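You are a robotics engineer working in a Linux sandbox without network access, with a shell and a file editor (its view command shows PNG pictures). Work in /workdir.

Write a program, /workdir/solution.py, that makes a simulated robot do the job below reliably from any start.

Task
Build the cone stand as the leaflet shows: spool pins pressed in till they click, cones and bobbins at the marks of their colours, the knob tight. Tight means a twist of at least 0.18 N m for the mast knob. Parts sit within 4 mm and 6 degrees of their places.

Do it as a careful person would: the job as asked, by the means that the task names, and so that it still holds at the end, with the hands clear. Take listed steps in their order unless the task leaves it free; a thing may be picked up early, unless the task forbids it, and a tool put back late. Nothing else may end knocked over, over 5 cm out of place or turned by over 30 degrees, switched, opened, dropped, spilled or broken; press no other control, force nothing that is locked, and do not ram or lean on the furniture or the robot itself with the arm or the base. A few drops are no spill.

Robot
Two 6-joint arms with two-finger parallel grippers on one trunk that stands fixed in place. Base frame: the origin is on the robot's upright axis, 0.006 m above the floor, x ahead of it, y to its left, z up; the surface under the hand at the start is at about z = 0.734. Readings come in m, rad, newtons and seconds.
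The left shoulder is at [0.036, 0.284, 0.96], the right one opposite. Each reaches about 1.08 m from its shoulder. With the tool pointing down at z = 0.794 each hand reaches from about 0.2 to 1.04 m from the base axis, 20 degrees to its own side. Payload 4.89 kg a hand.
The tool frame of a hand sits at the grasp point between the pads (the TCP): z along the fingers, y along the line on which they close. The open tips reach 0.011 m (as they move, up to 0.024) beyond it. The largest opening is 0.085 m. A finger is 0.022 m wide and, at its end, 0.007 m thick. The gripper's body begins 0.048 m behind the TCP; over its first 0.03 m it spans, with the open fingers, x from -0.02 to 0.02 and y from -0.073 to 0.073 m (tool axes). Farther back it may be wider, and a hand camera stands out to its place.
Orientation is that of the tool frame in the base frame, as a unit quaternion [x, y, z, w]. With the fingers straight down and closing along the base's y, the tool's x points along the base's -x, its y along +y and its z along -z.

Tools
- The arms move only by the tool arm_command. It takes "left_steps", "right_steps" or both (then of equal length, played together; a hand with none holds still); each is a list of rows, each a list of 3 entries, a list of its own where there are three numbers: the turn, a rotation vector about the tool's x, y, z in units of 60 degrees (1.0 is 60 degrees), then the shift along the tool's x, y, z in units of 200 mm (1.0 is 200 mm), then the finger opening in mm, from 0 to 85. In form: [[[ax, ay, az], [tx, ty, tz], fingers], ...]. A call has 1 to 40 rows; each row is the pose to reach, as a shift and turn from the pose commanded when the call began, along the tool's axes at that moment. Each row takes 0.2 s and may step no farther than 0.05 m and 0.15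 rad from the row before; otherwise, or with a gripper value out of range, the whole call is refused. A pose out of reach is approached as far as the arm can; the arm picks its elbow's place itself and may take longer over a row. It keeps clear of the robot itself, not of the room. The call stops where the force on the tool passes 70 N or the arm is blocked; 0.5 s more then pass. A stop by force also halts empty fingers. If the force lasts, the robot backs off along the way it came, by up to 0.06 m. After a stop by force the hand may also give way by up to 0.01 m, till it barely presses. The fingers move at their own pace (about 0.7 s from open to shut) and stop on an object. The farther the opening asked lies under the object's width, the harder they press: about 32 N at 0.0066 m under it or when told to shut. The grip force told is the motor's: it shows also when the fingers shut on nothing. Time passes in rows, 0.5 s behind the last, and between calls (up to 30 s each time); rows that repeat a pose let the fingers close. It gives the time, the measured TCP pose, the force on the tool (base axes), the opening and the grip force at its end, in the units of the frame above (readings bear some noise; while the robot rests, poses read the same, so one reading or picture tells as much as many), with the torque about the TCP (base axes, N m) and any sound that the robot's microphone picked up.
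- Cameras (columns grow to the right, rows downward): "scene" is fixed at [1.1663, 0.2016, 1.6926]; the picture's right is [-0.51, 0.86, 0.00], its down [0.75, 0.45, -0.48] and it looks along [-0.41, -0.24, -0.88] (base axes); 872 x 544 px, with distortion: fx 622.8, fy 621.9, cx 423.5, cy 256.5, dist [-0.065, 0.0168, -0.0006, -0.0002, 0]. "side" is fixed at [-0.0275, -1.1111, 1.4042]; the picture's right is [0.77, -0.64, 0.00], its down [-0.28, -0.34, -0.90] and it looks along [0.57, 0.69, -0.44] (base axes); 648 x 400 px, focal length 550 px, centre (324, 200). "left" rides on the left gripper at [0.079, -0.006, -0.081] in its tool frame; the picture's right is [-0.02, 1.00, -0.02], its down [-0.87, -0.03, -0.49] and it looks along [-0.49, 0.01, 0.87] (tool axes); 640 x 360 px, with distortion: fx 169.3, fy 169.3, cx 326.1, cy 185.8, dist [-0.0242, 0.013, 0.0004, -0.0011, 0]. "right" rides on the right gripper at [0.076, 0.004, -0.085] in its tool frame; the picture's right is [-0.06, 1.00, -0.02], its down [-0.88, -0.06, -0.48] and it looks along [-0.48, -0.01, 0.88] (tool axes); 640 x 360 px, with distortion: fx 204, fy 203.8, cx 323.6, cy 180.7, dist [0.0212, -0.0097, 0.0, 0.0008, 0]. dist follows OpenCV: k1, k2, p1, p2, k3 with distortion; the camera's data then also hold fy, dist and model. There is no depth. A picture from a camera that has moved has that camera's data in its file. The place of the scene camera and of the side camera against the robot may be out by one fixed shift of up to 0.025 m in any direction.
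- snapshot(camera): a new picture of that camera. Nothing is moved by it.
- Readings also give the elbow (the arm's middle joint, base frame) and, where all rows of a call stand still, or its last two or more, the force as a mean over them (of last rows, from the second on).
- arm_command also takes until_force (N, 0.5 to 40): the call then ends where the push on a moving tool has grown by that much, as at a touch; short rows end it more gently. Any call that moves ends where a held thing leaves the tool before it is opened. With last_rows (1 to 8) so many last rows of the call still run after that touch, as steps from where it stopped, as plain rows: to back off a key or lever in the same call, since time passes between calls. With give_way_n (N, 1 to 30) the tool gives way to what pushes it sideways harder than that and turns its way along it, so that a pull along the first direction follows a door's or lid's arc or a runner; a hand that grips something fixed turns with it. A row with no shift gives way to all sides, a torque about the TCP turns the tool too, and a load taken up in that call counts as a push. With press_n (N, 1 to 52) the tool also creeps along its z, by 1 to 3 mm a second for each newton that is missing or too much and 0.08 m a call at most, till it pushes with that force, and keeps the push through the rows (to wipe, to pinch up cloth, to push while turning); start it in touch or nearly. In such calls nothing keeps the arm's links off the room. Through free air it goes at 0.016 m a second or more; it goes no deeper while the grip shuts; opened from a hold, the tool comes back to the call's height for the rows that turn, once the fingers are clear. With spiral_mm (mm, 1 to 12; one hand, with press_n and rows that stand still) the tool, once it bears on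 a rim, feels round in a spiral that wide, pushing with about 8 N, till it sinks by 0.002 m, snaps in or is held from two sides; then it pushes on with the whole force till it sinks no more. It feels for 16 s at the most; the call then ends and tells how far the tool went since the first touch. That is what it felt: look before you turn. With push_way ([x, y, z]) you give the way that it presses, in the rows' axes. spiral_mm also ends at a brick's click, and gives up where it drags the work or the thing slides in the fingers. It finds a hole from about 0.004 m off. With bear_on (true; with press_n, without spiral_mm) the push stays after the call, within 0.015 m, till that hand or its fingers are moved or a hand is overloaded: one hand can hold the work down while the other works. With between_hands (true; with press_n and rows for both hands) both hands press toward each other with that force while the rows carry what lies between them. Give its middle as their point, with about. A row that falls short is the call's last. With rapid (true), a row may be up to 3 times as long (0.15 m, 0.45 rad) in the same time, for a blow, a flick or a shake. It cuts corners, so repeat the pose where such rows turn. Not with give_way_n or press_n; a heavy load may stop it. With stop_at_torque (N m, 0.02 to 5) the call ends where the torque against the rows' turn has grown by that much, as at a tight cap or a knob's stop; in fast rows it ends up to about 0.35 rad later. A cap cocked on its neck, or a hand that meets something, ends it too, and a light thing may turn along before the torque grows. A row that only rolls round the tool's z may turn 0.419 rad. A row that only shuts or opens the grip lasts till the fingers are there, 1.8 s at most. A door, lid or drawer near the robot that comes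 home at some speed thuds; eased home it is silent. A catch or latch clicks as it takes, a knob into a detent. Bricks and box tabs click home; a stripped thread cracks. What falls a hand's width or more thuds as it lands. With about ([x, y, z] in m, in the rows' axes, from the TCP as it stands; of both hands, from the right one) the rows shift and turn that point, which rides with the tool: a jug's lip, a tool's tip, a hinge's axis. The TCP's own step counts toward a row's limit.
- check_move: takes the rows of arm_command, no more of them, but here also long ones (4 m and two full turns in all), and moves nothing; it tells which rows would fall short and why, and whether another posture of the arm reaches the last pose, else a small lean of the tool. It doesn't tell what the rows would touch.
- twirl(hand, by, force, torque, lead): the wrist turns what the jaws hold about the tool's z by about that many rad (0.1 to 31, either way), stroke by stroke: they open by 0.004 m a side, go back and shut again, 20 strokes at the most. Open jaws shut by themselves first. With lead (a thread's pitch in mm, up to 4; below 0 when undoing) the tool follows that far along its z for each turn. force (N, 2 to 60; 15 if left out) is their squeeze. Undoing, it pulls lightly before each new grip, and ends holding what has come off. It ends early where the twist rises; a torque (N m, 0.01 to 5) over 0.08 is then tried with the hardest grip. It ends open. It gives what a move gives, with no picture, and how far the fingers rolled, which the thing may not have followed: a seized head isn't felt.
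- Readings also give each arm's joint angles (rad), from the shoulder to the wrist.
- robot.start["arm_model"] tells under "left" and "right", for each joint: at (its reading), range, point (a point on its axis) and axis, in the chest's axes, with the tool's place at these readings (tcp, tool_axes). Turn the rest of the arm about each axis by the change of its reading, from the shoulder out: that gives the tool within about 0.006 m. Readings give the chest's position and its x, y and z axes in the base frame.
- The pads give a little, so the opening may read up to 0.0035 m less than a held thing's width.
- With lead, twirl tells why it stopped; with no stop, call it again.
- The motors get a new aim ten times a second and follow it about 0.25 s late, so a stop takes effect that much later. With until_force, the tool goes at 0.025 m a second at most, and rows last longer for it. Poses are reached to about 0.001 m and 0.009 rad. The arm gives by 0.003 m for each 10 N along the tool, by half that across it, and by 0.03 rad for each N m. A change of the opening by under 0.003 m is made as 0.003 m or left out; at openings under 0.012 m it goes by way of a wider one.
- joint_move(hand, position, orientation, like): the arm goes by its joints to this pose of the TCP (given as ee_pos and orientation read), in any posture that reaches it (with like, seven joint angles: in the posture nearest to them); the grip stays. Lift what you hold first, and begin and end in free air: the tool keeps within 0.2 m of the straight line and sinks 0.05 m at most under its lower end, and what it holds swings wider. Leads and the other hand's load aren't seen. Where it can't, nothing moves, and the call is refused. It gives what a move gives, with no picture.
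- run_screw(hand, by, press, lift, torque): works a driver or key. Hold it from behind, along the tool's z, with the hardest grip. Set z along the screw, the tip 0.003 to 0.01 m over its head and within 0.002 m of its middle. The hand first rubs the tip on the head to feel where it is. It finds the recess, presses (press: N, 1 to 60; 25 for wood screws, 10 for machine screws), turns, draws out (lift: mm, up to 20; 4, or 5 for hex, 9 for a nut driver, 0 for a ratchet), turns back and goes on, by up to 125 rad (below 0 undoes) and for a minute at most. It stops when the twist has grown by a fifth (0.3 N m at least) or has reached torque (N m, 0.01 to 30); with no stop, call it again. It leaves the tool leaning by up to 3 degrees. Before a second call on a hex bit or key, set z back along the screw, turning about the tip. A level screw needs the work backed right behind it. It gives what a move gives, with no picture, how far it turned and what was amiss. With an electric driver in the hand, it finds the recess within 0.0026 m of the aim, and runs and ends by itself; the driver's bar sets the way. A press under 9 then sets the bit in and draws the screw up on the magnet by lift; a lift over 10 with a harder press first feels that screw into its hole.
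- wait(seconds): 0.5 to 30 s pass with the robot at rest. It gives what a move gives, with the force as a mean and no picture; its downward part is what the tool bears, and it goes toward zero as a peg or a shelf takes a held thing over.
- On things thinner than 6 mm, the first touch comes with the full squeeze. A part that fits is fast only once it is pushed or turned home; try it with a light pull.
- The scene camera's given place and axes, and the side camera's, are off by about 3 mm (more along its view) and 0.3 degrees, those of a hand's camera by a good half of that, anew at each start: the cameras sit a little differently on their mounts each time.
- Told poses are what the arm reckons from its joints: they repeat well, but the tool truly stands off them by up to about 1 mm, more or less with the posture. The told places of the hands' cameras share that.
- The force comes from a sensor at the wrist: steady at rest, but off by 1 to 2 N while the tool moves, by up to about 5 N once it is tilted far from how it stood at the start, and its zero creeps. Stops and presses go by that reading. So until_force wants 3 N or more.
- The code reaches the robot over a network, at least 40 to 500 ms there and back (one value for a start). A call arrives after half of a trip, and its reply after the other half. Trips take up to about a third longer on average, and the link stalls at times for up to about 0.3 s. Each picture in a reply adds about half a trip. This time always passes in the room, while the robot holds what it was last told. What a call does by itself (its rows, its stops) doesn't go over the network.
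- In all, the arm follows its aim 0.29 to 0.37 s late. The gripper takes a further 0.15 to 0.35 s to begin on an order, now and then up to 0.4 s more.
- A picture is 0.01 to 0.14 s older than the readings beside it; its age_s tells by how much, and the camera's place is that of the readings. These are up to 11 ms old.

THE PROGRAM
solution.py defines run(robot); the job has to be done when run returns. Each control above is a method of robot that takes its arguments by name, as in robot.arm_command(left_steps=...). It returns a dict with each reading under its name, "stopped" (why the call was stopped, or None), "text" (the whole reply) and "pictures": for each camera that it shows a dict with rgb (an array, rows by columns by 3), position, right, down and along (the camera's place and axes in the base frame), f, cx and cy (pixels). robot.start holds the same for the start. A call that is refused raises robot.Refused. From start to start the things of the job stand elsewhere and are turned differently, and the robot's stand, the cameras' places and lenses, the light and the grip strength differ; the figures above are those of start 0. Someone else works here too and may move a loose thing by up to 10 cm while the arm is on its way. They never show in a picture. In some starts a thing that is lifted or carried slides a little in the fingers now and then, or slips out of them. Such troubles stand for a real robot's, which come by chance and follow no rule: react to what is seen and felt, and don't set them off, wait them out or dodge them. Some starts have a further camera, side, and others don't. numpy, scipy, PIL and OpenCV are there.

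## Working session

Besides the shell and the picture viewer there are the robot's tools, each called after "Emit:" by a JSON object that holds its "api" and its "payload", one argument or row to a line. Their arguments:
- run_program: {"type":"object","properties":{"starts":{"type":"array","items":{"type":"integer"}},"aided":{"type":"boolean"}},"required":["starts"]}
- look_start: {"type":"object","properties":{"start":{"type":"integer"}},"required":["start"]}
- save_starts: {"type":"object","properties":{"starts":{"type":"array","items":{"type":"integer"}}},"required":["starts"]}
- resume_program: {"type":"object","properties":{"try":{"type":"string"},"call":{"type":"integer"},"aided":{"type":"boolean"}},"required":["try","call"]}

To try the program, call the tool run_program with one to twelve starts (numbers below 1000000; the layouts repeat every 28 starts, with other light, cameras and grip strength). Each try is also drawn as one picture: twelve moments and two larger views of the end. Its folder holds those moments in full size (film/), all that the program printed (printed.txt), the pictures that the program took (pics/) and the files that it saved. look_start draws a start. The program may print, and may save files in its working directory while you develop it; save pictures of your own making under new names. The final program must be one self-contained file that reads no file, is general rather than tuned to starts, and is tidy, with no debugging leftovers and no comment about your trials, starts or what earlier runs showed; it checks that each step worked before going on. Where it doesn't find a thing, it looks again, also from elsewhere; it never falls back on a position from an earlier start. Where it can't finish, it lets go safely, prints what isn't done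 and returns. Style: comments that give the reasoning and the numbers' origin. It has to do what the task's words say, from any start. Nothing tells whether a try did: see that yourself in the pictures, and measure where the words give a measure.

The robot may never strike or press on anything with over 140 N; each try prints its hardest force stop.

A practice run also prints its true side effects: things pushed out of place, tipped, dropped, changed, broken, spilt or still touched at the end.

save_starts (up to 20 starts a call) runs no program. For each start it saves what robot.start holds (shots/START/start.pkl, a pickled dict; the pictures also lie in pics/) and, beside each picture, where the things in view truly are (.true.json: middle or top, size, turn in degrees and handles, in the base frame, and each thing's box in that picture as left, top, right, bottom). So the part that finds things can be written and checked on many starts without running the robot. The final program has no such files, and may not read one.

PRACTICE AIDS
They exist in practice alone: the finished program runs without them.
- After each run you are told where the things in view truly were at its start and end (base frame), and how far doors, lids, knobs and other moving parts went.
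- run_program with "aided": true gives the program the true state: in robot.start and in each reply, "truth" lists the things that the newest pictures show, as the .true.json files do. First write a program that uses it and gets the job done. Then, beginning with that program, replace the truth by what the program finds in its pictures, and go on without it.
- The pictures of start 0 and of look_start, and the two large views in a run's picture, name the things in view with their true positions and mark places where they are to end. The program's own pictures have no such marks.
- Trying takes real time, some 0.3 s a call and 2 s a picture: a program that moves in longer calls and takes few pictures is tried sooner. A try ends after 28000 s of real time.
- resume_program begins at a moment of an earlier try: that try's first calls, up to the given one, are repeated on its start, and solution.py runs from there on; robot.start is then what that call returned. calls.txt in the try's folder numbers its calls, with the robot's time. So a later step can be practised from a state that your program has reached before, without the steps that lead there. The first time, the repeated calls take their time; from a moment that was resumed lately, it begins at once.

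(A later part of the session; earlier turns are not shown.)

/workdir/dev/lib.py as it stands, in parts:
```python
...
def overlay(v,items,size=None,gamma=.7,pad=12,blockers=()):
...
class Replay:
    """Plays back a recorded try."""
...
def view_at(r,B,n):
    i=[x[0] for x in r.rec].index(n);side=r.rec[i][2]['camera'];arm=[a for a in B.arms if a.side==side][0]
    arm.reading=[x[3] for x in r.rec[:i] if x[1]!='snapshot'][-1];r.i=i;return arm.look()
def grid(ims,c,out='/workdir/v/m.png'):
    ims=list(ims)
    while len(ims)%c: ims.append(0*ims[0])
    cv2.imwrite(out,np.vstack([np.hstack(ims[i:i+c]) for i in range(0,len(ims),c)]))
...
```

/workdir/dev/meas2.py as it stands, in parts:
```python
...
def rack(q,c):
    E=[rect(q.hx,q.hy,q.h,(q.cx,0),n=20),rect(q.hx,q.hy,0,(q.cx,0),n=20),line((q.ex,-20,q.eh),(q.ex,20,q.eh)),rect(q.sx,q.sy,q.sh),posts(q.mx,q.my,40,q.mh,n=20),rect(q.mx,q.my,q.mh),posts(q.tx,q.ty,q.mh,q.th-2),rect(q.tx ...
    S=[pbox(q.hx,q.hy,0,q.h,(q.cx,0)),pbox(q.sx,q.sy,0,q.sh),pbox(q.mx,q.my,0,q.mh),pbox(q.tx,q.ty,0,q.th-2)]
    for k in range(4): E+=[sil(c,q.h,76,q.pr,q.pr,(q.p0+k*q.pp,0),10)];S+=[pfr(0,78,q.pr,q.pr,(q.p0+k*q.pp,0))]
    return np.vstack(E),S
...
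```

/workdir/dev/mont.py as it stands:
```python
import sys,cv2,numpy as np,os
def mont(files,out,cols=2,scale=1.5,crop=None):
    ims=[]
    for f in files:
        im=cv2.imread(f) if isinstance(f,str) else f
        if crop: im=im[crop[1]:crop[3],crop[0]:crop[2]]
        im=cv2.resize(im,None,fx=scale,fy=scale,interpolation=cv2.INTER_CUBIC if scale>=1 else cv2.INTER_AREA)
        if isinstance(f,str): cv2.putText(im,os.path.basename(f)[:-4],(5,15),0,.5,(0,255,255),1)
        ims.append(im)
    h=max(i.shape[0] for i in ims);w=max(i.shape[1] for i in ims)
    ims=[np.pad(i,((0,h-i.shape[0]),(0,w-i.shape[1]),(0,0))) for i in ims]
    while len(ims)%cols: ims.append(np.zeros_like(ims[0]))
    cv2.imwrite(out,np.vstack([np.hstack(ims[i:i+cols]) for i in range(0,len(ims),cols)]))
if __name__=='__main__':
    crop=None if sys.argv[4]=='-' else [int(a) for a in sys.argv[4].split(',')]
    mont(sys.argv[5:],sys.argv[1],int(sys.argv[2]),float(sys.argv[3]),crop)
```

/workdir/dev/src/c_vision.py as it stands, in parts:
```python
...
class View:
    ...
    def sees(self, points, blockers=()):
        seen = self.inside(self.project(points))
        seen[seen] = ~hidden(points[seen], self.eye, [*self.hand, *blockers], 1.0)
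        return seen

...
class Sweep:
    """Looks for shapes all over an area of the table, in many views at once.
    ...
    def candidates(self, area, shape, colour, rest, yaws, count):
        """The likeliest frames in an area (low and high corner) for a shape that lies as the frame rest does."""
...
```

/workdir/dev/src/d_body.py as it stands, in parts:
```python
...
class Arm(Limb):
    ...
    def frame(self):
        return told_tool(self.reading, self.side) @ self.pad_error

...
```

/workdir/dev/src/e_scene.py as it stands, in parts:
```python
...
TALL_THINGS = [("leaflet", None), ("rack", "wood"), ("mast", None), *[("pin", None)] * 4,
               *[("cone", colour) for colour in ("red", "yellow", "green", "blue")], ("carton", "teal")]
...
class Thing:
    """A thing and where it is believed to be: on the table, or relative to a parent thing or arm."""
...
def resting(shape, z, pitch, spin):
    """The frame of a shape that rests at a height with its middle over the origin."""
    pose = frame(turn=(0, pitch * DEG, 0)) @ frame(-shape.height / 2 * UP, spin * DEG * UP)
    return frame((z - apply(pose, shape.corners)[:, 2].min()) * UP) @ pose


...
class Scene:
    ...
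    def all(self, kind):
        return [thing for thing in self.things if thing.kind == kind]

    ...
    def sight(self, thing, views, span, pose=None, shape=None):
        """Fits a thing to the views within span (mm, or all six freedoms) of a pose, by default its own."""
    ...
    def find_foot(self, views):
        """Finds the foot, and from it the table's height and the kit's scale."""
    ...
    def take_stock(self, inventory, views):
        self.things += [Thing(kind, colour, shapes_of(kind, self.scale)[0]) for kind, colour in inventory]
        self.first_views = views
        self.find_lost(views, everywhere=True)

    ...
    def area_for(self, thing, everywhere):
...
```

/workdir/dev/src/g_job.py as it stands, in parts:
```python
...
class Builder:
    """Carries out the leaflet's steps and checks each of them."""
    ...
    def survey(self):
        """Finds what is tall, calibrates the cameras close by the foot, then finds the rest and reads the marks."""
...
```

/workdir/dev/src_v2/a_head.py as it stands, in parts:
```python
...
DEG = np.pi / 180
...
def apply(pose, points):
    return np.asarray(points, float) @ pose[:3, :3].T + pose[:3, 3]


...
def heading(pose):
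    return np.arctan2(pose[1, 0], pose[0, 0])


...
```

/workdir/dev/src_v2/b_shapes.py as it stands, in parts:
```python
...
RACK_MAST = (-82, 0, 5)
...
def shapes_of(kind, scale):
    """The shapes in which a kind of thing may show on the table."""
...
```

Emit:
{"api": "run_program", "payload": {
  "starts": [65,66,67,68,69,70,71,72],
  "aided": true
}}

```text
start 65: the program ran to its end; ended at 1130 s after 430 calls; force stops 0; side effects: none; picture: runs/013_start65/film.png
truly, at the start (base frame, m): cone stand foot middle [0.84, -0.053, 0.766], turned -100.0 degrees; cone holder middle [0.811, -0.327, 0.762], turned 94.0 degrees; thread cone middle [0.821, 0.199, 0.795], turned 79.0 degrees; cone holder middle [0.742, -0.427, 0.762], turned -100.0 degrees; thread cone middle [1.018, 0.197, 0.795], turned 163.0 degrees; cone holder middle [0.703, -0.538, 0.762], turned 119.0 degrees; thread cone middle [0.917, 0.176, 0.795], turned -106.0 degrees; cone holder middle [0.668, -0.219, 0.762], turned -145.0 degrees; thread cone middle [0.638, 0.135, 0.795], turned 73.0 degrees; wound bobbin middle [0.602, 0.088, 0.75], turned 168.0 degrees; wound bobbin middle [0.686, 0.026, 0.75], turned 12.0 degrees; guide mast middle [0.93, -0.5, 0.845], turned 97.0 degrees; thread guide bar middle [0.846, 0.362, 0.75], turned -20.0 degrees; spool pin middle [0.91, -0.333, 0.787], turned 108.0 degrees; spool pin middle [0.915, -0.373, 0.787], turned -61.0 degrees; spool pin middle [0.92, -0.413, 0.787], turned 86.0 degrees
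truly, at the end (base frame, m): cone stand foot middle [0.84, -0.053, 0.766], turned -100.0 degrees; cone holder middle [0.844, -0.014, 0.792], turned 130.0 degrees; thread cone middle [0.857, 0.063, 0.829], turned 69.0 degrees; cone holder middle [0.817, -0.169, 0.792], turned -50.0 degrees; thread cone middle [0.844, -0.014, 0.829], turned 78.0 degrees; cone holder middle [0.83, -0.091, 0.792], turned 170.0 degrees; thread cone middle [0.83, -0.092, 0.829], turned -178.0 degrees; cone holder middle [0.858, 0.064, 0.792], turned -172.0 degrees; thread cone middle [0.816, -0.169, 0.829], turned 93.0 degrees; wound bobbin middle [0.8, 0.034, 0.764], turned -111.0 degrees; wound bobbin middle [0.772, -0.121, 0.764], turned 2.0 degrees; guide mast middle [0.893, -0.063, 0.854], turned 78.0 degrees; thread guide bar middle [0.893, -0.062, 0.931], turned -103.0 degrees; spool pin middle [0.844, -0.014, 0.796], turned -148.0 degrees; spool pin middle [0.83, -0.091, 0.796], turned -138.0 degrees; spool pin middle [0.858, 0.064, 0.796], turned 174.0 degrees
Setback: the green cone slipped out of the fingers
The cone stand is built.

start 66: the program ran to its end; ended at 767 s after 291 calls; force stops 0; side effects: none; picture: runs/013_start66/film.png
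truly, at the start (base frame, m): cone stand foot middle [0.817, -0.07, 0.763], turned -103.0 degrees; cone holder middle [0.682, -0.278, 0.759], turned -134.0 degrees; thread cone middle [0.958, 0.123, 0.791], turned 138.0 degrees; cone holder middle [0.633, -0.385, 0.759], turned 133.0 degrees; thread cone middle [0.636, 0.243, 0.791], turned -30.0 degrees; cone holder middle [0.921, -0.223, 0.759], turned -12.0 degrees; thread cone middle [0.834, 0.177, 0.791], turned -121.0 degrees; cone holder middle [0.795, -0.336, 0.759], turned 16.0 degrees; thread cone middle [0.736, 0.245, 0.791], turned -34.0 degrees; wound bobbin middle [0.572, 0.011, 0.747], turned 35.0 degrees; wound bobbin middle [0.667, 0.077, 0.747], turned 15.0 degrees; guide mast middle [0.867, -0.465, 0.841], turned 58.0 degrees; thread guide bar middle [0.907, 0.324, 0.754], turned 172.0 degrees; spool pin middle [0.955, -0.323, 0.783], turned 55.0 degrees; spool pin middle [0.934, -0.357, 0.783], turned -65.0 degrees; spool pin middle [0.913, -0.391, 0.783], turned -162.0 degrees
truly, at the end (base frame, m): cone stand foot middle [0.817, -0.07, 0.763], turned -103.0 degrees; cone holder middle [0.682, -0.278, 0.759], turned -134.0 degrees; thread cone middle [0.958, 0.123, 0.791], turned 138.0 degrees; cone holder middle [0.633, -0.385, 0.759], turned 133.0 degrees; thread cone middle [0.636, 0.243, 0.791], turned -30.0 degrees; cone holder middle [0.921, -0.223, 0.759], turned -12.0 degrees; thread cone middle [0.834, 0.177, 0.791], turned -121.0 degrees; cone holder middle [0.795, -0.336, 0.759], turned 16.0 degrees; thread cone middle [0.736, 0.245, 0.791], turned -34.0 degrees; wound bobbin middle [0.782, 0.018, 0.761], turned 22.0 degrees; wound bobbin middle [0.747, -0.133, 0.761], turned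 3.0 degrees; guide mast middle [0.866, -0.465, 0.841], turned 58.0 degrees; thread guide bar middle [0.907, 0.324, 0.754], turned 172.0 degrees; spool pin middle [0.955, -0.323, 0.783], turned 55.0 degrees; spool pin middle [0.934, -0.357, 0.783], turned -65.0 degrees; spool pin middle [0.913, -0.391, 0.783], turned -162.0 degrees
Setback: the fingers met something 40 mm short of the pin
Setback: the fingers met something 40 mm short of the pin
Setback: the fingers met something 40 mm short of the pin
Setback: the fingers met something 40 mm short of the pin
Setback: the fingers met something 40 mm short of the pin
Setback: the fingers met something 40 mm short of the pin
Setback: the fingers met something 40 mm short of the pin
Setback: the fingers met something 40 mm short of the pin
Setback: the fingers met something 40 mm short of the pin
Setback: the fingers met something 40 mm short of the pin
Setback: the fingers met something 40 mm short of the pin
Setback: the fingers met something 40 mm short of the pin
Setback: the fingers met something 40 mm short of the pin
Setback: the fingers met something 40 mm short of the pin
Setback: the fingers met something 39 mm short of the pin
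Setback: the fingers met something 39 mm short of the pin
Setback: the fingers met something 40 mm short of the pin
Setback: the fingers met something 40 mm short of the pin
Setback: the fingers met something 40 mm short of the pin
Setback: the fingers met something 40 mm short of the pin
Stopped: the fingers met something 40 mm short of the pin
Not done: mast not placed, pin not placed, pin not placed, pin not placed, pin not placed, red cone not placed, yellow cone not placed, green cone not placed, blue cone not placed, bar not placed, holder not placed, holder not placed, holder not placed, holder not placed, knob not placed

start 67: the program ran to its end; ended at 1153 s after 430 calls; force stops 0; side effects: none; picture: runs/013_start67/film.png
truly, at the start (base frame, m): cone stand foot middle [0.848, -0.207, 0.76], turned -83.0 degrees; cone holder middle [0.686, -0.38, 0.756], turned 76.0 degrees; thread cone middle [0.895, 0.043, 0.789], turned -3.0 degrees; cone holder middle [0.725, -0.543, 0.756], turned 35.0 degrees; thread cone middle [0.617, -0.048, 0.789], turned -97.0 degrees; cone holder middle [1.002, -0.507, 0.756], turned 155.0 degrees; thread cone middle [0.659, 0.126, 0.789], turned -137.0 degrees; cone holder middle [0.713, -0.683, 0.756], turned 168.0 degrees; thread cone middle [0.779, 0.143, 0.789], turned -82.0 degrees; wound bobbin middle [0.596, -0.397, 0.744], turned 64.0 degrees; wound bobbin middle [0.794, -0.007, 0.744], turned -28.0 degrees; guide mast middle [0.881, -0.582, 0.839], turned 97.0 degrees; thread guide bar middle [0.98, 0.221, 0.744], turned 136.0 degrees; spool pin middle [0.854, -0.408, 0.781], turned 152.0 degrees; spool pin middle [0.864, -0.447, 0.781], turned -141.0 degrees; spool pin middle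 [0.875, -0.486, 0.781], turned -159.0 degrees
truly, at the end (base frame, m): cone stand foot middle [0.848, -0.207, 0.76], turned -83.0 degrees; cone holder middle [0.83, -0.09, 0.786], turned 143.0 degrees; thread cone middle [0.83, -0.09, 0.823], turned -10.0 degrees; cone holder middle [0.851, -0.245, 0.786], turned 11.0 degrees; thread cone middle [0.842, -0.168, 0.823], turned -60.0 degrees; cone holder middle [0.861, -0.323, 0.786], turned 128.0 degrees; thread cone middle [0.851, -0.245, 0.823], turned 137.0 degrees; cone holder middle [0.842, -0.168, 0.786], turned -109.0 degrees; thread cone middle [0.861, -0.322, 0.823], turned -162.0 degrees; wound bobbin middle [0.784, -0.136, 0.758], turned 87.0 degrees; wound bobbin middle [0.804, -0.291, 0.758], turned -50.0 degrees; guide mast middle [0.902, -0.2, 0.848], turned 96.0 degrees; thread guide bar middle [0.902, -0.2, 0.925], turned -88.0 degrees; spool pin middle [0.831, -0.09, 0.79], turned 54.0 degrees; spool pin middle [0.86, -0.323, 0.79], turned 106.0 degrees; spool pin middle [0.851, -0.246, 0.79], turned -76.0 degrees
Setback: the holder is not where it was
Setback: the blue cone slipped out of the fingers
Setback: the blue cone slipped out of the fingers
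The cone stand is built.

start 68: the program ran to its end; ended at 1062 s after 382 calls; force stops 0; side effects: none; picture: runs/013_start68/film.png
truly, at the start (base frame, m): cone stand foot middle [0.824, -0.247, 0.769], turned -103.0 degrees; cone holder middle [0.63, -0.333, 0.765], turned 170.0 degrees; thread cone middle [0.82, 0.089, 0.796], turned -113.0 degrees; cone holder middle [0.931, -0.668, 0.765], turned 153.0 degrees; thread cone middle [0.688, -0.124, 0.796], turned -2.0 degrees; cone holder middle [0.952, -0.449, 0.765], turned 101.0 degrees; thread cone middle [0.97, -0.036, 0.796], turned -1.0 degrees; cone holder middle [0.676, -0.665, 0.765], turned -86.0 degrees; thread cone middle [0.68, 0.041, 0.796], turned -124.0 degrees; wound bobbin middle [0.628, -0.081, 0.754], turned -67.0 degrees; wound bobbin middle [0.67, -0.302, 0.754], turned 59.0 degrees; guide mast middle [0.721, -0.553, 0.843], turned 48.0 degrees; thread guide bar middle [0.776, 0.215, 0.766], turned 4.0 degrees; spool pin middle [0.844, -0.448, 0.789], turned -31.0 degrees; spool pin middle [0.818, -0.475, 0.789], turned 1.0 degrees; spool pin middle [0.792, -0.502, 0.789], turned 120.0 degrees
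truly, at the end (base frame, m): cone stand foot middle [0.824, -0.247, 0.769], turned -103.0 degrees; cone holder middle [0.815, -0.283, 0.794], turned -157.0 degrees; thread cone middle [0.847, -0.139, 0.828], turned -96.0 degrees; cone holder middle [0.847, -0.139, 0.794], turned -132.0 degrees; thread cone middle [0.831, -0.211, 0.828], turned 31.0 degrees; cone holder middle [0.831, -0.211, 0.794], turned 148.0 degrees; thread cone middle [0.815, -0.282, 0.828], turned -164.0 degrees; cone holder middle [0.798, -0.354, 0.794], turned -24.0 degrees; thread cone middle [0.798, -0.354, 0.828], turned -151.0 degrees; wound bobbin middle [0.791, -0.164, 0.768], turned -51.0 degrees; wound bobbin middle [0.758, -0.307, 0.768], turned 34.0 degrees; guide mast middle [0.874, -0.258, 0.852], turned 77.0 degrees; thread guide bar middle [0.874, -0.259, 0.924], turned 74.0 degrees; spool pin middle [0.798, -0.354, 0.797], turned -76.0 degrees; spool pin middle [0.847, -0.139, 0.797], turned -57.0 degrees; spool pin middle [0.83, -0.211, 0.797], turned -103.0 degrees
The cone stand is built.

start 69: the program ran to its end; ended at 1101 s after 398 calls; force stops 0; side effects: none; picture: runs/013_start69/film.png
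truly, at the start (base frame, m): cone stand foot middle [0.815, -0.145, 0.755], turned -89.0 degrees; cone holder middle [0.708, -0.334, 0.75], turned 12.0 degrees; thread cone middle [0.912, 0.09, 0.785], turned -164.0 degrees; cone holder middle [0.983, -0.601, 0.75], turned 35.0 degrees; thread cone middle [0.668, 0.068, 0.785], turned -91.0 degrees; cone holder middle [0.623, -0.425, 0.75], turned 149.0 degrees; thread cone middle [0.752, 0.151, 0.785], turned -85.0 degrees; cone holder middle [0.898, -0.496, 0.75], turned 54.0 degrees; thread cone middle [0.805, 0.074, 0.785], turned 107.0 degrees; wound bobbin middle [0.683, -0.082, 0.738], turned 56.0 degrees; wound bobbin middle [0.618, -0.19, 0.738], turned 154.0 degrees; guide mast middle [0.818, -0.575, 0.839], turned 106.0 degrees; thread guide bar middle [0.934, 0.291, 0.747], turned -149.0 degrees; spool pin middle [0.769, -0.402, 0.777], turned -161.0 degrees; spool pin middle [0.781, -0.444, 0.777], turned 29.0 degrees; spool pin middle [0.793, -0.485, 0.777], turned 91.0 degrees
truly, at the end (base frame, m): cone stand foot middle [0.815, -0.145, 0.755], turned -89.0 degrees; cone holder middle [0.812, -0.187, 0.782], turned 59.0 degrees; thread cone middle [0.81, -0.021, 0.822], turned 167.0 degrees; cone holder middle [0.81, -0.02, 0.782], turned 128.0 degrees; thread cone middle [0.811, -0.103, 0.822], turned -49.0 degrees; cone holder middle [0.813, -0.271, 0.782], turned -166.0 degrees; thread cone middle [0.811, -0.186, 0.822], turned -84.0 degrees; cone holder middle [0.811, -0.104, 0.782], turned 96.0 degrees; thread cone middle [0.812, -0.27, 0.822], turned 123.0 degrees; wound bobbin middle [0.756, -0.062, 0.753], turned 57.0 degrees; wound bobbin middle [0.757, -0.229, 0.753], turned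 141.0 degrees; guide mast middle [0.872, -0.145, 0.848], turned 89.0 degrees; thread guide bar middle [0.872, -0.145, 0.93], turned 92.0 degrees; spool pin middle [0.812, -0.103, 0.787], turned -133.0 degrees; spool pin middle [0.811, -0.02, 0.787], turned 119.0 degrees; spool pin middle [0.813, -0.187, 0.787], turned 165.0 degrees
Setback: the holder is not where it was
Setback: the holder is not where it was
The cone stand is built.

start 70: the program ran to its end; ended at 1141 s after 444 calls; force stops 0; side effects: none; picture: runs/013_start70/film.png
truly, at the start (base frame, m): cone stand foot middle [0.869, -0.184, 0.758], turned -104.0 degrees; cone holder middle [0.612, -0.559, 0.753], turned -178.0 degrees; thread cone middle [0.755, -0.077, 0.787], turned -122.0 degrees; cone holder middle [0.739, -0.614, 0.753], turned -146.0 degrees; thread cone middle [0.998, 0.061, 0.787], turned 175.0 degrees; cone holder middle [0.705, -0.482, 0.753], turned 169.0 degrees; thread cone middle [0.861, 0.13, 0.787], turned 108.0 degrees; cone holder middle [0.591, -0.281, 0.753], turned -135.0 degrees; thread cone middle [0.758, 0.146, 0.787], turned -70.0 degrees; wound bobbin middle [0.64, -0.169, 0.741], turned 108.0 degrees; wound bobbin middle [0.645, -0.259, 0.741], turned 117.0 degrees; guide mast middle [0.857, -0.569, 0.84], turned 69.0 degrees; thread guide bar middle [0.753, 0.351, 0.744], turned -55.0 degrees; spool pin middle [0.922, -0.404, 0.78], turned -169.0 degrees; spool pin middle [0.907, -0.444, 0.78], turned -173.0 degrees; spool pin middle [0.891, -0.483, 0.78], turned 125.0 degrees
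truly, at the end (base frame, m): cone stand foot middle [0.869, -0.184, 0.758], turned -104.0 degrees; cone holder middle [0.857, -0.223, 0.785], turned -115.0 degrees; thread cone middle [0.898, -0.063, 0.823], turned 101.0 degrees; cone holder middle [0.836, -0.303, 0.785], turned -85.0 degrees; thread cone middle [0.876, -0.145, 0.823], turned -165.0 degrees; cone holder middle [0.877, -0.144, 0.785], turned -165.0 degrees; thread cone middle [0.856, -0.223, 0.823], turned 109.0 degrees; cone holder middle [0.898, -0.063, 0.785], turned -104.0 degrees; thread cone middle [0.835, -0.303, 0.823], turned -69.0 degrees; wound bobbin middle [0.834, -0.09, 0.756], turned -130.0 degrees; wound bobbin middle [0.793, -0.25, 0.756], turned 104.0 degrees; guide mast middle [0.924, -0.198, 0.85], turned 74.0 degrees; thread guide bar middle [0.924, -0.198, 0.93], turned 76.0 degrees; spool pin middle [0.898, -0.063, 0.789], turned -57.0 degrees; spool pin middle [0.877, -0.143, 0.789], turned 134.0 degrees; spool pin middle [0.856, -0.223, 0.789], turned -116.0 degrees
Setback: the red cone slipped out of the fingers
Setback: the knob slipped out of the fingers
Setback: the knob is not to be seen in its seat
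The cone stand is built.

start 71: the program ran to its end; ended at 1007 s after 410 calls; force stops 0; side effects: none; picture: runs/013_start71/film.png
truly, at the start (base frame, m): cone stand foot middle [0.843, -0.184, 0.764], turned -88.0 degrees; cone holder middle [0.645, -0.44, 0.759], turned 131.0 degrees; thread cone middle [0.747, 0.142, 0.793], turned 42.0 degrees; cone holder middle [0.817, -0.447, 0.759], turned -64.0 degrees; thread cone middle [0.707, -0.041, 0.793], turned -95.0 degrees; cone holder middle [0.611, -0.224, 0.759], turned -131.0 degrees; thread cone middle [0.629, 0.132, 0.793], turned 65.0 degrees; cone holder middle [0.669, -0.563, 0.759], turned 105.0 degrees; thread cone middle [0.831, 0.077, 0.793], turned -59.0 degrees; wound bobbin middle [0.681, -0.318, 0.747], turned -141.0 degrees; wound bobbin middle [0.614, -0.071, 0.747], turned 107.0 degrees; guide mast middle [0.936, -0.575, 0.845], turned 94.0 degrees; thread guide bar middle [0.862, 0.381, 0.747], turned -2.0 degrees; spool pin middle [0.925, -0.401, 0.786], turned -95.0 degrees; spool pin middle [0.928, -0.443, 0.786], turned -17.0 degrees; spool pin middle [0.93, -0.484, 0.786], turned -60.0 degrees
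truly, at the end (base frame, m): cone stand foot middle [0.843, -0.184, 0.764], turned -88.0 degrees; cone holder middle [0.838, -0.143, 0.791], turned -167.0 degrees; thread cone middle [0.837, -0.063, 0.829], turned 75.0 degrees; cone holder middle [0.841, -0.225, 0.791], turned -76.0 degrees; thread cone middle [0.838, -0.143, 0.829], turned -92.0 degrees; cone holder middle [0.836, -0.063, 0.791], turned -99.0 degrees; thread cone middle [0.841, -0.225, 0.829], turned 98.0 degrees; cone holder middle [0.844, -0.306, 0.791], turned 93.0 degrees; thread cone middle [0.844, -0.306, 0.829], turned 4.0 degrees; wound bobbin middle [0.783, -0.105, 0.762], turned -124.0 degrees; wound bobbin middle [0.789, -0.267, 0.762], turned 95.0 degrees; guide mast middle [0.899, -0.182, 0.855], turned 91.0 degrees; thread guide bar middle [0.899, -0.182, 0.934], turned -89.0 degrees; spool pin middle [0.842, -0.225, 0.795], turned -82.0 degrees; spool pin middle [0.845, -0.306, 0.795], turned 71.0 degrees; spool pin middle [0.839, -0.143, 0.795], turned 44.0 degrees
The cone stand is built.

start 72: the program ran to its end; ended at 1230 s after 419 calls; force stops 0; side effects: none; picture: runs/013_start72/film.png
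truly, at the start (base frame, m): cone stand foot middle [0.816, -0.085, 0.772], turned -96.0 degrees; cone holder middle [0.604, -0.53, 0.768], turned 126.0 degrees; thread cone middle [0.776, 0.271, 0.802], turned -94.0 degrees; cone holder middle [0.638, -0.169, 0.768], turned -28.0 degrees; thread cone middle [0.75, 0.131, 0.802], turned 127.0 degrees; cone holder middle [0.951, -0.243, 0.768], turned 171.0 degrees; thread cone middle [0.873, 0.243, 0.802], turned -112.0 degrees; cone holder middle [0.634, -0.325, 0.768], turned 29.0 degrees; thread cone middle [0.67, 0.188, 0.802], turned -172.0 degrees; wound bobbin middle [0.627, 0.136, 0.756], turned -173.0 degrees; wound bobbin middle [0.591, 0.019, 0.756], turned -114.0 degrees; guide mast middle [0.753, -0.473, 0.854], turned 53.0 degrees; thread guide bar middle [0.913, 0.432, 0.756], turned -173.0 degrees; spool pin middle [0.859, -0.333, 0.794], turned 64.0 degrees; spool pin middle [0.833, -0.367, 0.794], turned 106.0 degrees; spool pin middle [0.808, -0.4, 0.794], turned -90.0 degrees
truly, at the end (base frame, m): cone stand foot middle [0.816, -0.085, 0.772], turned -96.0 degrees; cone holder middle [0.817, -0.044, 0.799], turned -164.0 degrees; thread cone middle [0.827, 0.037, 0.837], turned -159.0 degrees; cone holder middle [0.81, -0.125, 0.799], turned -3.0 degrees; thread cone middle [0.817, -0.044, 0.837], turned 122.0 degrees; cone holder middle [0.827, 0.037, 0.799], turned -149.0 degrees; thread cone middle [0.81, -0.125, 0.837], turned -72.0 degrees; cone holder middle [0.801, -0.207, 0.799], turned 69.0 degrees; thread cone middle [0.8, -0.206, 0.837], turned -148.0 degrees; wound bobbin middle [0.768, 0.002, 0.77], turned -179.0 degrees; wound bobbin middle [0.751, -0.16, 0.77], turned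 -135.0 degrees; guide mast middle [0.872, -0.091, 0.863], turned -97.0 degrees; thread guide bar middle [0.872, -0.09, 0.943], turned 82.0 degrees; spool pin middle [0.818, -0.044, 0.803], turned 35.0 degrees; spool pin middle [0.826, 0.037, 0.803], turned -46.0 degrees; spool pin middle [0.801, -0.207, 0.803], turned 54.0 degrees
The cone stand is built.
```

```bash
cd /workdir; dev/sm 013 | grep -v 'short of the pin' | sed 's/([0-9.]*)| //g' | cut -c1-170; dev/lg 013_start66 | sed -n '3,5p' | cut -c1-420;  dev/lg 013_start66 | grep -m1 -A9 'MOVE.*pin' | cut -c1-200
```

```text
== 013_start65
[94 253s]   THUMB ERR [ 0.2  0.5 -0.7] tilt 0
[99 268s]   THUMB ok
[129 342s]   THUMB ERR [ 0.1 -0.1 -0.7] tilt 0
[137 369s]   THUMB ok
[236 628s]   cmd {} stopped in row 8 (left hand): the held thing  thud z 1.0037 F [-0.8, -0.4, 0.0] Tz 0.0 w 0.0016
[236 628s] SETBACK the green cone slipped out of the fingers
[282 751s] MOVE left bar cost 3.6 yaw -20 lean -18 grip [ 4.  0. 28.] -> None [652.  62. 743.] cpu 161
[425 1121s] TWISTS 3 0 3
[428 1123s] TIGHT True
[430 1130s] END cpu 167 real 2566 rss 473
== 013_start66
[291 766s] END cpu 209 real 1144 rss 465
== 013_start67
[89 244s]   THUMB ERR [ 0.5  0.3 -0.4] tilt 0
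[94 261s]   THUMB ok
[125 337s]   THUMB ERR [ 0.2  0.7 -0.4] tilt 1
[130 353s]   THUMB ok
[184 494s] SETBACK the holder is not where it was
[248 663s] SETBACK the blue cone slipped out of the fingers
[260 690s] SETBACK the blue cone slipped out of the fingers
[290 765s] MOVE left bar cost 3.7 yaw 136 lean -18 grip [ 4.  0. 28.] -> None [697.  42. 738.] cpu 158
[425 1142s] TWISTS 0 13 23 19 17 13 10 4 21 28 30 o0 18 34 33 o-1
[427 1143s] TIGHT True
[430 1153s] END cpu 163 real 2579 rss 474
== 013_start68
[88 258s]   THUMB ERR [-0.3 -0.2 -0.2] tilt 0
[93 274s]   THUMB ok
[123 354s]   THUMB ERR [ 0.5 -0.1 -0.2] tilt 0
[128 370s]   THUMB ok
[377 1050s] TWISTS 0 10 20 19 15 15 13 10 5 -2 -3 14 13 10 7 -1 2 13 23 24 28 25 35 36 o-1 27 36 (0.1
[379 1051s] TIGHT True
[382 1061s] END cpu 147 real 2528 rss 472
== 013_start69
[87 245s]   THUMB ERR [ 0.3 -0.  -1.1] tilt 0
[92 260s]   THUMB ok
[123 338s]   THUMB ERR [-0.5 -0.5 -1.1] tilt 0
[128 354s]   THUMB ok
[147 402s] SETBACK the holder is not where it was
[156 427s] SETBACK the holder is not where it was
[271 737s] MOVE left bar cost 2.4 yaw 32 lean 2 grip [-1.  0. 27.] -> None [743.  99. 731.] cpu 174
[393 1090s] TWISTS 2 1 27 34 36 o1 19 40 40 o3
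[395 1091s] TIGHT True
[398 1100s] END cpu 180 real 2442 rss 482
== 013_start70
[91 237s]   THUMB ERR [ 0.3 -0.8  0. ] tilt 0
[96 252s]   THUMB ok
[128 328s]   THUMB ERR [ 0.4 -0.3 -1. ] tilt 1
[133 342s]   THUMB ok
[202 515s] SETBACK the red cone slipped out of the fingers
[274 702s] MOVE left bar cost 3.0 yaw 125 lean -8 grip [ 1.  0. 27.] -> None [716. -15. 734.] cpu 157
[311 793s]   cmd {} stopped in row 11 (right hand): the held thin thud z 1.0027 F [0.5, 0.8, 0.3] Tz 0.02 w 0.0
[311 793s] SETBACK the knob slipped out of the fingers
[330 833s] SETBACK the knob is not to be seen in its seat
[440 1133s] TWISTS 11 17 20 19 
[442 1135s] TIGHT True
[444 1141s] END cpu 165 real 2691 rss 480
== 013_start71
[88 232s]   THUMB ERR [-0.4 -0.3 -0.8] tilt 0
[93 247s]   THUMB ok
[123 316s]   THUMB ERR [-0.5  0.7 -0.8] tilt 0
[128 330s]   THUMB ok
[247 623s] MOVE left bar cost 2.7 yaw -2 lean 0 grip [ 0.  0. 26.] -> None [736. 100. 741.] cpu 151
[406 1000s] TWISTS 1 16 19 24 31 32 o-1 2 16 
[408 1001s] TIGHT True
[410 1007s] END cpu 157 real 2472 rss 475
== 013_start72
[89 259s]   THUMB ERR [-0.3 -0.4  0.2] tilt 0
[94 276s]   THUMB ok
[126 360s]   THUMB ERR [ 0.1 -0.5 -0.8] tilt 0
[131 377s]   THUMB ok
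[260 744s] MOVE left bar cost 2.6 yaw 7 lean 0 grip [ 0.  0. 26.] -> None [691. 119. 749.] cpu 157
[415 1221s] TWISTS 3 1 4 3 2 2 1 2 4 3 3 3 1 -1 (2.7
[417 1222s] TIGHT True
[419 1230s] END cpu 164 real 3090 rss 471
[51 121s] CAL table 740.9 scale 0.9959 (array([-0.92,  1.67, -0.53]), array([-2.46,  0.03, -5.27]), array([0.62, 0.1 , 0.55])) (array([-0.13,  2.19,  3.53]), array([ 0.08,  0.92, -0.65]), array([0.48, 0.01, 0.51]))
[51 121s] things foot [-0.2 -0.2 -0.2] tilt 0; leaflet [1006.  -41.  741.]; rack [ 910. -396.  741.]; mast [ 18.1  72.5 -97.4] tilt 0; pin [-21.7 -34.1   0.3] tilt 0; pin [-0.6 -0.3  0.3] tilt 0; pin [-0.6 -0.5  0.3] tilt 0; pin [-0.5 -0.7  0.3] tilt 0; red cone [ 0.4 -0.1 -0.3] tilt 0; yellow cone [ 0.2  0.  -0.3] tilt 0; green cone [ 0.3  0.3 -0.3] tilt 0; blue cone [ 0.4  0.1 -0.3] tilt 0; carton [1390.  668.  741
[51 121s] things bar [-0.1  0.2 -0.6] tilt 5; cradle [877. 355. 741.]; holder [ 0.1 -0.2 -0.6] tilt 0; holder [-0.4 -0.4 -0.6] tilt 0; holder [-0.7  0.4 -0.6] tilt 0; holder [-0.1  0.2 -0.6] tilt 0; knob [ 652. -118.  741.]; purple bobbin [-0.5 -0.4 -0.1] tilt 0; pink bobbin [ 0.1  0.2 -0.1] tilt 0; cpu 112
[51 121s] MOVE right pink bobbin cost 0.0 yaw 30 lean 0 grip [ 0.  0. 26.] -> foot [782.  18. 755.] cpu 113
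[54 158s]   refresh foo 65/29/0.6 kno 89/100/0.6 bob 96/100/0.4 bob 96/100/0.3 foot ERR [-0.2 -0.2 -0.2] tilt 0
[55 160s]   cmd {'uf': 7} -  z 0.7684 F [0.3, -0.5, 0.1] Tz 0.03 w 0.0344
[57 163s]   picked w 20.4 of 20.5 merit 0.97 ERR [ -0.3   0.3 -34.1] tilt 0
[59 168s]   refresh foo 75/78/0.2 lea 66/32/0.8 con 106/22/0.3 con 104/37/0.6 bar 66/28/0.5 hol 90/100/0.1 bob 100/100/0.6 foot ERR [-0.2 -0.2 -0.2] tilt 0
[59 168s]   grip [ 0.05 -0.06  0.  ] s0.56 sh0.61 [ 0.1  -0.08  0.  ] s0.57 sh0.61 ERR [-0.6  0.2  0.1] tilt 0
[60 175s]   cmd {'uf': 5} TOUCH  z 0.7824 F [0.0, -0.6, 0.9] Tz 0.02 w 0.0204
[60 175s]   THREAD bobbin calls 1 gap 0.1
[63 178s]   refresh foo 73/72/0.2 lea 51/32/0.8 con 46/32/0.5 bar 66/27/0.6 cra 76/51/0.9 hol 89/100/0.2 bob 99/100/0.6 foot ERR [-0.2 -0.2 -0.2] tilt 0
[63 178s]   confirm pink bobbin m0.85 sh0.62 [-0.09  0.35  0.42] t0.0 ERR [-0.  -0.1 -0.2] tilt 0
```

```bash
cd /workdir
cat > /tmp/m66.py <<'E'
exec(open('/workdir/dev/lib.py').read())
r=Replay('013_start66');B=Builder(r);S=B.scene
ns=[x[0] for x in r.rec if x[1]=='snapshot'][:12];V=[view_at(r,B,n) for n in ns]
S.find_foot(V);S.take_stock(TALL_THINGS[:2],V);rack=S.things[-1];print(S.table,S.scale,rack.frame[:3,3],heading(rack.frame)/DEG)
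m=Thing('mast',None,shapes_of('mast',S.scale)[0]);S.things.append(m);sw=Sweep(V);area=S.area_for(m,True)
for lift in (4.5,0):
    rest=resting(m.shape,S.table+lift,0,0)
    for p in sw.candidates(area,m.shape,None,rest,np.arange(-90*DEG,90*DEG,.3),12)[:6]:
        s=S.sight(m,V,3,p);print(lift,p[:2,3],round(heading(p)/DEG),'->',s.frame[:2,3],round(heading(s.frame)/DEG),'%.2f %.1f'%s[:2])
p=rack.frame@frame(S.scale*np.array(RACK_MAST));s=S.sight(m,V,2,p);print('rack pose',p[:3,3],s.frame[:3,3],s[:2])
ims=[overlay(v,[(m.shape,s.frame)],(240,300)) for v in V if v.sees(apply(p,m.shape.lines[:,:3])).mean()>.1];grid(ims,5)
for f in sorted(glob.glob('/tmp/sv/*.pkl')):
    S,wide,close,T=pickle.load(open(f,'rb'));m=S.all('mast')[0];rk=S.all('rack')[0];print(f[-8:-4],'%.2f %.1f'%S.sight(m,wide,2)[:2],(inv(rk.frame)@m.frame)[:3,3]/S.scale,round(heading(inv(rk.frame)@m.frame)/DEG),S.all('carton')[0].lost or S.all('carton')[0].frame[:2,3],[np.array(u['centre']) for u in T if 'cart' in u['name']])
E
export OMP_NUM_THREADS=1; python /tmp/m66.py
```

```text
740.5403874617921 0.9964890569174443 [ 906.24 -395.18  740.55] 57.85382873982246
4.5 [ 862.76 -464.37] -73 -> [ 862.17 -464.3 ] -72 0.42 4.1
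4.5 [ 864.76 -470.37] 13 -> [ 864.76 -468.1 ] 29 0.44 4.1
4.5 [ 870.76 -462.37] -73 -> [ 870.91 -461.99] -75 0.39 4.2
4.5 [ 874.76 -452.37] 48 -> [ 875.24 -451.52] 42 0.25 4.1
4.5 [ 854.76 -452.37] 13 -> [ 853.55 -452.66] 19 0.32 4.5
4.5 [ 882.76 -466.37] 13 -> [ 884.06 -464.48] 23 0.31 4.2
0 [ 868.76 -462.37] -56 -> [ 867.69 -463.24] -72 0.40 4.1
0 [ 858.76 -462.37] -90 -> [ 859.98 -464.62] -87 0.34 4.1
0 [ 864.76 -470.37] 13 -> [ 864.46 -468.93] 26 0.41 4.1
0 [ 882.76 -466.37] 13 -> [ 884.47 -463.95] 26 0.30 4.1
0 [ 872.76 -480.37] -90 -> [ 873.8  -480.96] -88 0.31 4.2
0 [ 874.76 -452.37] 48 -> [ 876.57 -451.01] 57 0.24 4.1
rack pose [ 862.76 -464.37  745.53] [ 862.87 -464.75  745.53] (np.float64(0.5222682305292825), 4.100659647718471)
rt28 0.66 3.4 [-72.69  17.67   4.58] -176 [1128.  304.] []
rt33 0.69 3.9 [-81.81   0.78   4.57] 1 [1132.  500.] []
rt31 0.65 4.4 [-81.63  -0.49   4.29] 180 [1028.  612.] []
rt47 0.65 5.1 [-71.64  17.84  -0.07] -165 [1280.  374.] []
rt52 0.49 4.2 [-82.22  -0.19   4.56] 180 [1192.  494.] []
rt56 0.71 3.8 [-72.7   17.62   4.58] -176 [1124.  298.] []
rt57 0.49 3.3 [-82.38   0.08   4.67] 176 [1032.  420.] []
rt58 0.51 4.0 [-81.58  -0.16  -0.09] -179 [1256.  712.] []
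rt59 0.67 3.6 [-81.98  -0.24   4.31] -180 [1032.  570.] []
rt60 0.66 4.9 [-74.21 -21.48   4.4 ] 179 [1308.  702.] []
rt61 0.68 3.8 [-81.49   0.7    4.59] 1 [1126.  466.] []
rt62 0.60 3.3 [-82.31   0.03  -0.05] -179 [1118.  392.] []
rt63 0.70 2.9 [-82.36  -0.09   4.82] 180 [1188.  592.] []
rt64 0.61 4.8 [-82.3    0.06   4.46] 0 [1324.  362.] []
```

View /workdir/v/m.png

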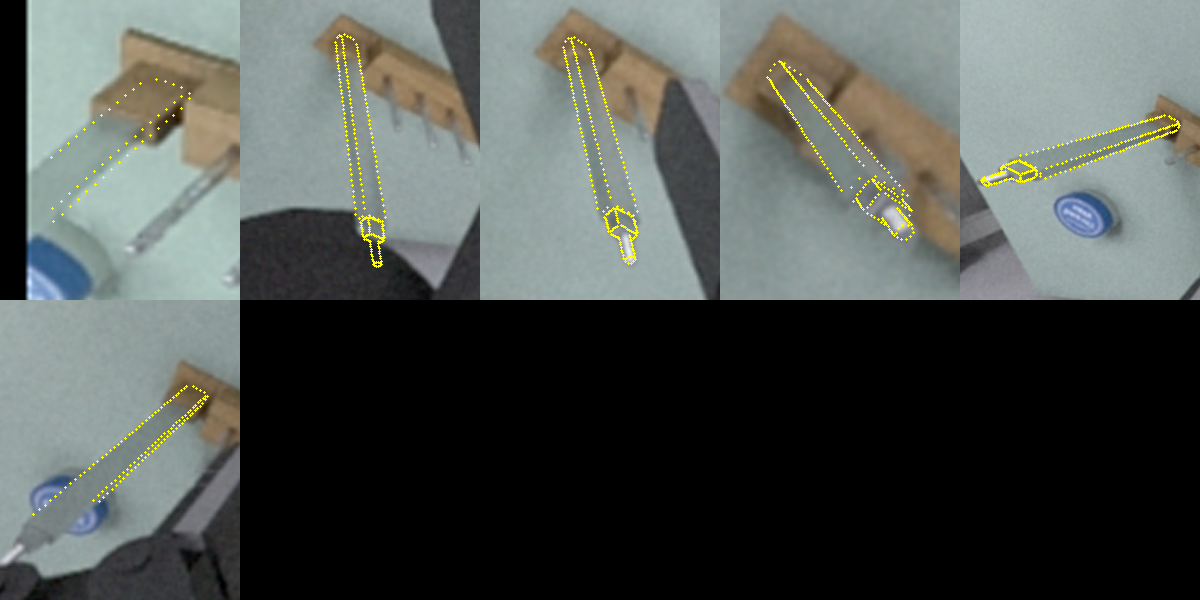

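```bash
cd /workdir && for s in 65 67 70; do echo == $s; dev/lg 013_start$s | grep -B3 -A5 -e 'slipped out' -e 'not to be seen in' | grep -v -e '^--' -e refresh | cut -c1-165; done; for s in 67 69; do dev/lg 013_start$s | grep -B2 -A1 'not where it was' | grep -v -e '^--' -e MOVE| cut -c1-200; done
```

```text
== 65
[233 622s]   cmd {'uf': 7} -  z 0.8291 F [-1.2, -1.0, 0.0] Tz 0.02 w 0.0605
[235 626s]   picked w 45.6 of 45.9 merit 0.99 ERR [  0.5   1.6 -63.2] tilt 0
[236 628s]   cmd {} stopped in row 8 (left hand): the held thing  thud z 1.0037 F [-0.8, -0.4, 0.0] Tz 0.0 w 0.0016
[236 628s] SETBACK the green cone slipped out of the fingers
[243 642s] things green cone [-0.8 -0.4  0.6] tilt 94; cpu 152
[243 642s] MOVE left green cone cost 1.4 yaw 89 lean -38 grip [-10.   0.  87.] -> pin [830. -91. 778.] cpu 153
[247 662s]   cmd {'uf': 7} -  z 0.7749 F [-2.3, -1.4, -2.6] Tz 0.2 w 0.06
[249 666s]   picked w 46.7 of 45.1 merit 0.80 ERR [ -0.2   0.6 -70.4] tilt 94
== 67
[246 659s]   cmd {'uf': 7} -  z 0.8235 F [-0.3, 0.2, 0.0] Tz -0.01 w 0.0601
[248 663s]   cmd {} stopped in row 4 (right hand): the held thing  z 0.8861 F [-0.5, 0.2, -0.5] Tz -0.03 w 0.0352
[248 663s] SETBACK the blue cone slipped out of the fingers
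[255 677s] things blue cone [ 0.4 -0.1 -0.9] tilt 0; cpu 148
[255 677s] MOVE right blue cone cost 0.3 yaw 30 lean 6 grip [-1.  0. 85.] -> pin [ 861. -323.  772.] cpu 149
[258 686s]   cmd {'uf': 7} -  z 0.8241 F [-0.4, 0.2, 0.3] Tz -0.01 w 0.0605
[260 690s]   cmd {} stopped in row 4 (right hand): the held thing  z 0.8861 F [-0.6, 0.4, -0.5] Tz -0.04 w 0.0348
[260 690s] SETBACK the blue cone slipped out of the fingers
[267 704s] things blue cone [ 0.7  0.3 -0.9] tilt 0; cpu 151
[267 704s] MOVE right blue cone cost 0.3 yaw 30 lean 6 grip [-1.  0. 85.] -> pin [ 861. -323.  772.] cpu 152
[270 715s]   cmd {'uf': 7} -  z 0.8237 F [-0.8, -0.1, 0.2] Tz -0.01 w 0.0601
[272 719s]   picked w 45.6 of 45.7 merit 0.99 ERR [ -0.2   0.2 -61.9] tilt 0
== 70
[200 511s]   cmd {'uf': 7} -  z 0.8229 F [1.0, 0.4, 0.1] Tz 0.01 w 0.0621
[202 515s]   cmd {} stopped in row 4 (right hand): the held thing  z 0.8872 F [0.8, 0.2, 0.0] Tz -0.02 w 0.0381
[202 515s] SETBACK the red cone slipped out of the fingers
[209 528s] things red cone [ 0.2 -0.4 -0.6] tilt 0; cpu 143
[209 528s] MOVE right red cone cost 0.3 yaw 15 lean -12 grip [ 2.  0. 88.] -> pin [897. -64. 770.] cpu 145
[212 538s]   cmd {'uf': 7} -  z 0.8227 F [0.8, 0.1, 0.6] Tz -0.01 w 0.0621
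[214 542s]   picked w 48.9 of 48.6 merit 1.03 ERR [  0.1  -0.1 -65.6] tilt 0
[308 786s]   cmd {'uf': 7} -  z 0.7622 F [0.4, 0.4, 0.7] Tz 0.01 w 0.0423
[310 790s]   picked w 29.1 of 27.7 merit 1.04 
[311 793s]   cmd {} stopped in row 11 (right hand): the held thin thud z 1.0027 F [0.5, 0.8, 0.3] Tz 0.02 w 0.0
[311 793s] SETBACK the knob slipped out of the fingers
[318 807s] things knob [635.   4. 734.]; cpu 161
[318 807s] MOVE right knob cost 0.5 yaw 30 lean -12 grip [ 3.  0. 28.] -> mast [ 924. -198.  935.] cpu 162
[321 814s]   cmd {'uf': 7} -  z 0.7623 F [0.5, 0.4, 0.4] Tz 0.01 w 0.0417
[323 817s]   picked w 29.7 of 27.7 merit 1.02 
[327 830s]   cmd {'uf': 5} TOUCH  z 0.9702 F [0.2, -0.5, 0.3] Tz 0.04 w 0.0297
[327 830s]   THREAD knob calls 1 gap 6.7
[330 833s] SETBACK the knob is not to be seen in its seat
[338 850s] things knob [ 922. -199.  944.]; cpu 163
[341 857s]   confirm knob m0.86 sh1.00 [-0.12 -0.44  0.26] t0.1 
[342 860s]   cmd {'uf': 7} -  z 0.9664 F [0.3, 0.4, -0.1] Tz 0.01 w 0.0417
[353 876s] GAUGE right [ 923.3  -200.86  965.59    1.35    0.21] [ 922.02 -195.96  965.31   -0.84    0.21] [0.03 0.02 0.02 0.02 0.02 0.02]
[184 494s]   refresh lea 95/88/0.0 rac 93/31/0.1 hol 0/100/0.1 foot ERR [0.8 0.9 0. ] tilt 0 MISSED holder
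[184 494s] SETBACK the holder is not where it was
[192 513s] things holder [ 0.3  0.7 -0.5] tilt 0; cpu 135
[147 402s]   refresh foo 80/22/0.5 rac 92/32/0.6 cra 0/32/0.2 hol 89/100/0.5 hol 46/38/0.4 hol 0/60/0.1 foot ERR [-0.4 -0.2 -0.7] tilt 0 MISSED holder
[147 402s] SETBACK the holder is not where it was
[154 418s] things holder [-0.1 -0.5 -0.5] tilt 0; cpu 142
[156 427s]   refresh foo 80/21/0.3 rac 94/32/0.7 cra 0/32/0.5 hol 88/100/0.4 hol 46/40/0.3 hol 0/60/0.1 foot ERR [-0.4 -0.2 -0.7] tilt 0 MISSED holder
[156 427s] SETBACK the holder is not where it was
[163 442s] things holder [-0.3 -0.4 -0.5] tilt 0; cpu 147
```

```bash
cd /workdir && for s in 65 70 71 72; do dev/lg 013_start$s | grep -e GAUGE -e TWISTS | cut -c1-420; done; python - <<'E'
import pickle
for s,ns in ((67,(247,248,259,260)),(70,(201,202,311)),(65,(236,))):
    for n,name,kw,o in pickle.load(open(f'/workdir/runs/013_start{s}/rec.pkl','rb'))['rec']:
        if n in ns:
            sd='left' if 'left_steps' in kw else 'right';print(s,n,len(kw[sd+'_steps']),o[sd+'_ee_pos'],o[sd+'_gripper_width'],o['stopped'],o.get('heard'))
E
```

```text
[335 871s] GAUGE right [892.19 -66.33 966.7    1.43   0.31] [889.42 -59.57 966.44  -0.65   0.31] [-0.06 -0.06 -0.05 -0.01  0.02  0.06]
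[425 1121s] TWISTS (2.1)| (2.1)| (2.1)| (2.1)| (2.1)| (2.1)| (2.1)| (2.1)| (2.1)| (2.1)| (2.1)| (2.1)| (2.1)| (2.1)| (2.1)| (2.1)| (2.1)| (2.1)| 3 0 31 34 (0.2)| o3 27 24 21 6 21 38 39 (0.3)| o3
[353 876s] GAUGE right [ 923.3  -200.86  965.59    1.35    0.21] [ 922.02 -195.96  965.31   -0.84    0.21] [0.03 0.02 0.02 0.02 0.02 0.02]
[440 1133s] TWISTS (2.2)| (2.2)| (2.2)| (2.2)| (2.2)| (2.2)| (2.2)| (2.2)| (2.2)| (2.2)| (2.2)| (2.2)| (2.2)| (2.2)| (2.2)| (2.2)| 11 17 20 19 (2.2)| 4 17 39 42 (0.2)| o1 25 39 47 (0.1)| o3
[304 744s] GAUGE right [ 898.31 -183.14  968.79    1.64    0.1 ] [ 897.65 -180.4   968.43   -1.17    0.1 ] [ 0.01  0.01  0.01  0.    0.   -0.01]
[406 1000s] TWISTS (2.8)| (2.8)| (2.8)| (2.8)| (2.8)| (2.8)| (2.8)| (2.8)| (2.8)| (2.8)| (2.8)| (2.8)| (2.8)| (2.8)| 1 16 19 24 31 32 (1.6)| o-1 2 16 28 40 (0.2)| o1
[317 884s] GAUGE right [872.24 -93.65 979.26   1.75   0.21] [870.06 -88.55 978.92  -0.94   0.21] [-0.04 -0.03 -0.02 -0.01  0.01  0.02]
[415 1221s] TWISTS (2.7)| 3 1 4 3 2 2 1 (2.7)| (2.7)| (2.7)| (2.7)| (2.7)| (2.7)| (2.7)| (2.7)| 2 4 3 3 3 1 -1 (2.7)| (2.7)| (2.7)| (2.7)| (2.7)| (2.7)| (2.7)| 2 6 25 33 34 (1.6)| o4 13 7 24 33 37 (0.2)| o-1
67 247 2 [0.7785, 0.142, 0.8235] 0.046 None None
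67 248 4 [0.7788, 0.1424, 0.8861] 0.0352 stopped in row 4 (right hand): the held thing left the tool; the commanded pose is now the measured one None
67 259 2 [0.7789, 0.1412, 0.8244] 0.0456 None None
67 260 4 [0.7788, 0.1415, 0.8861] 0.0348 stopped in row 4 (right hand): the held thing left the tool; the commanded pose is now the measured one None
70 201 2 [0.7581, -0.077, 0.8228] 0.0489 None None
70 202 4 [0.7579, -0.0769, 0.8872] 0.0381 stopped in row 4 (right hand): the held thing left the tool; the commanded pose is now the measured one None
70 311 22 [0.6964, -0.0002, 1.0027] 0.0 stopped in row 11 (right hand): the held thing left the tool; the commanded pose is now the measured one thud
65 236 18 [0.8892, 0.0948, 1.0037] 0.0016 stopped in row 8 (left hand): the held thing left the tool; the commanded pose is now the measured one thud
```

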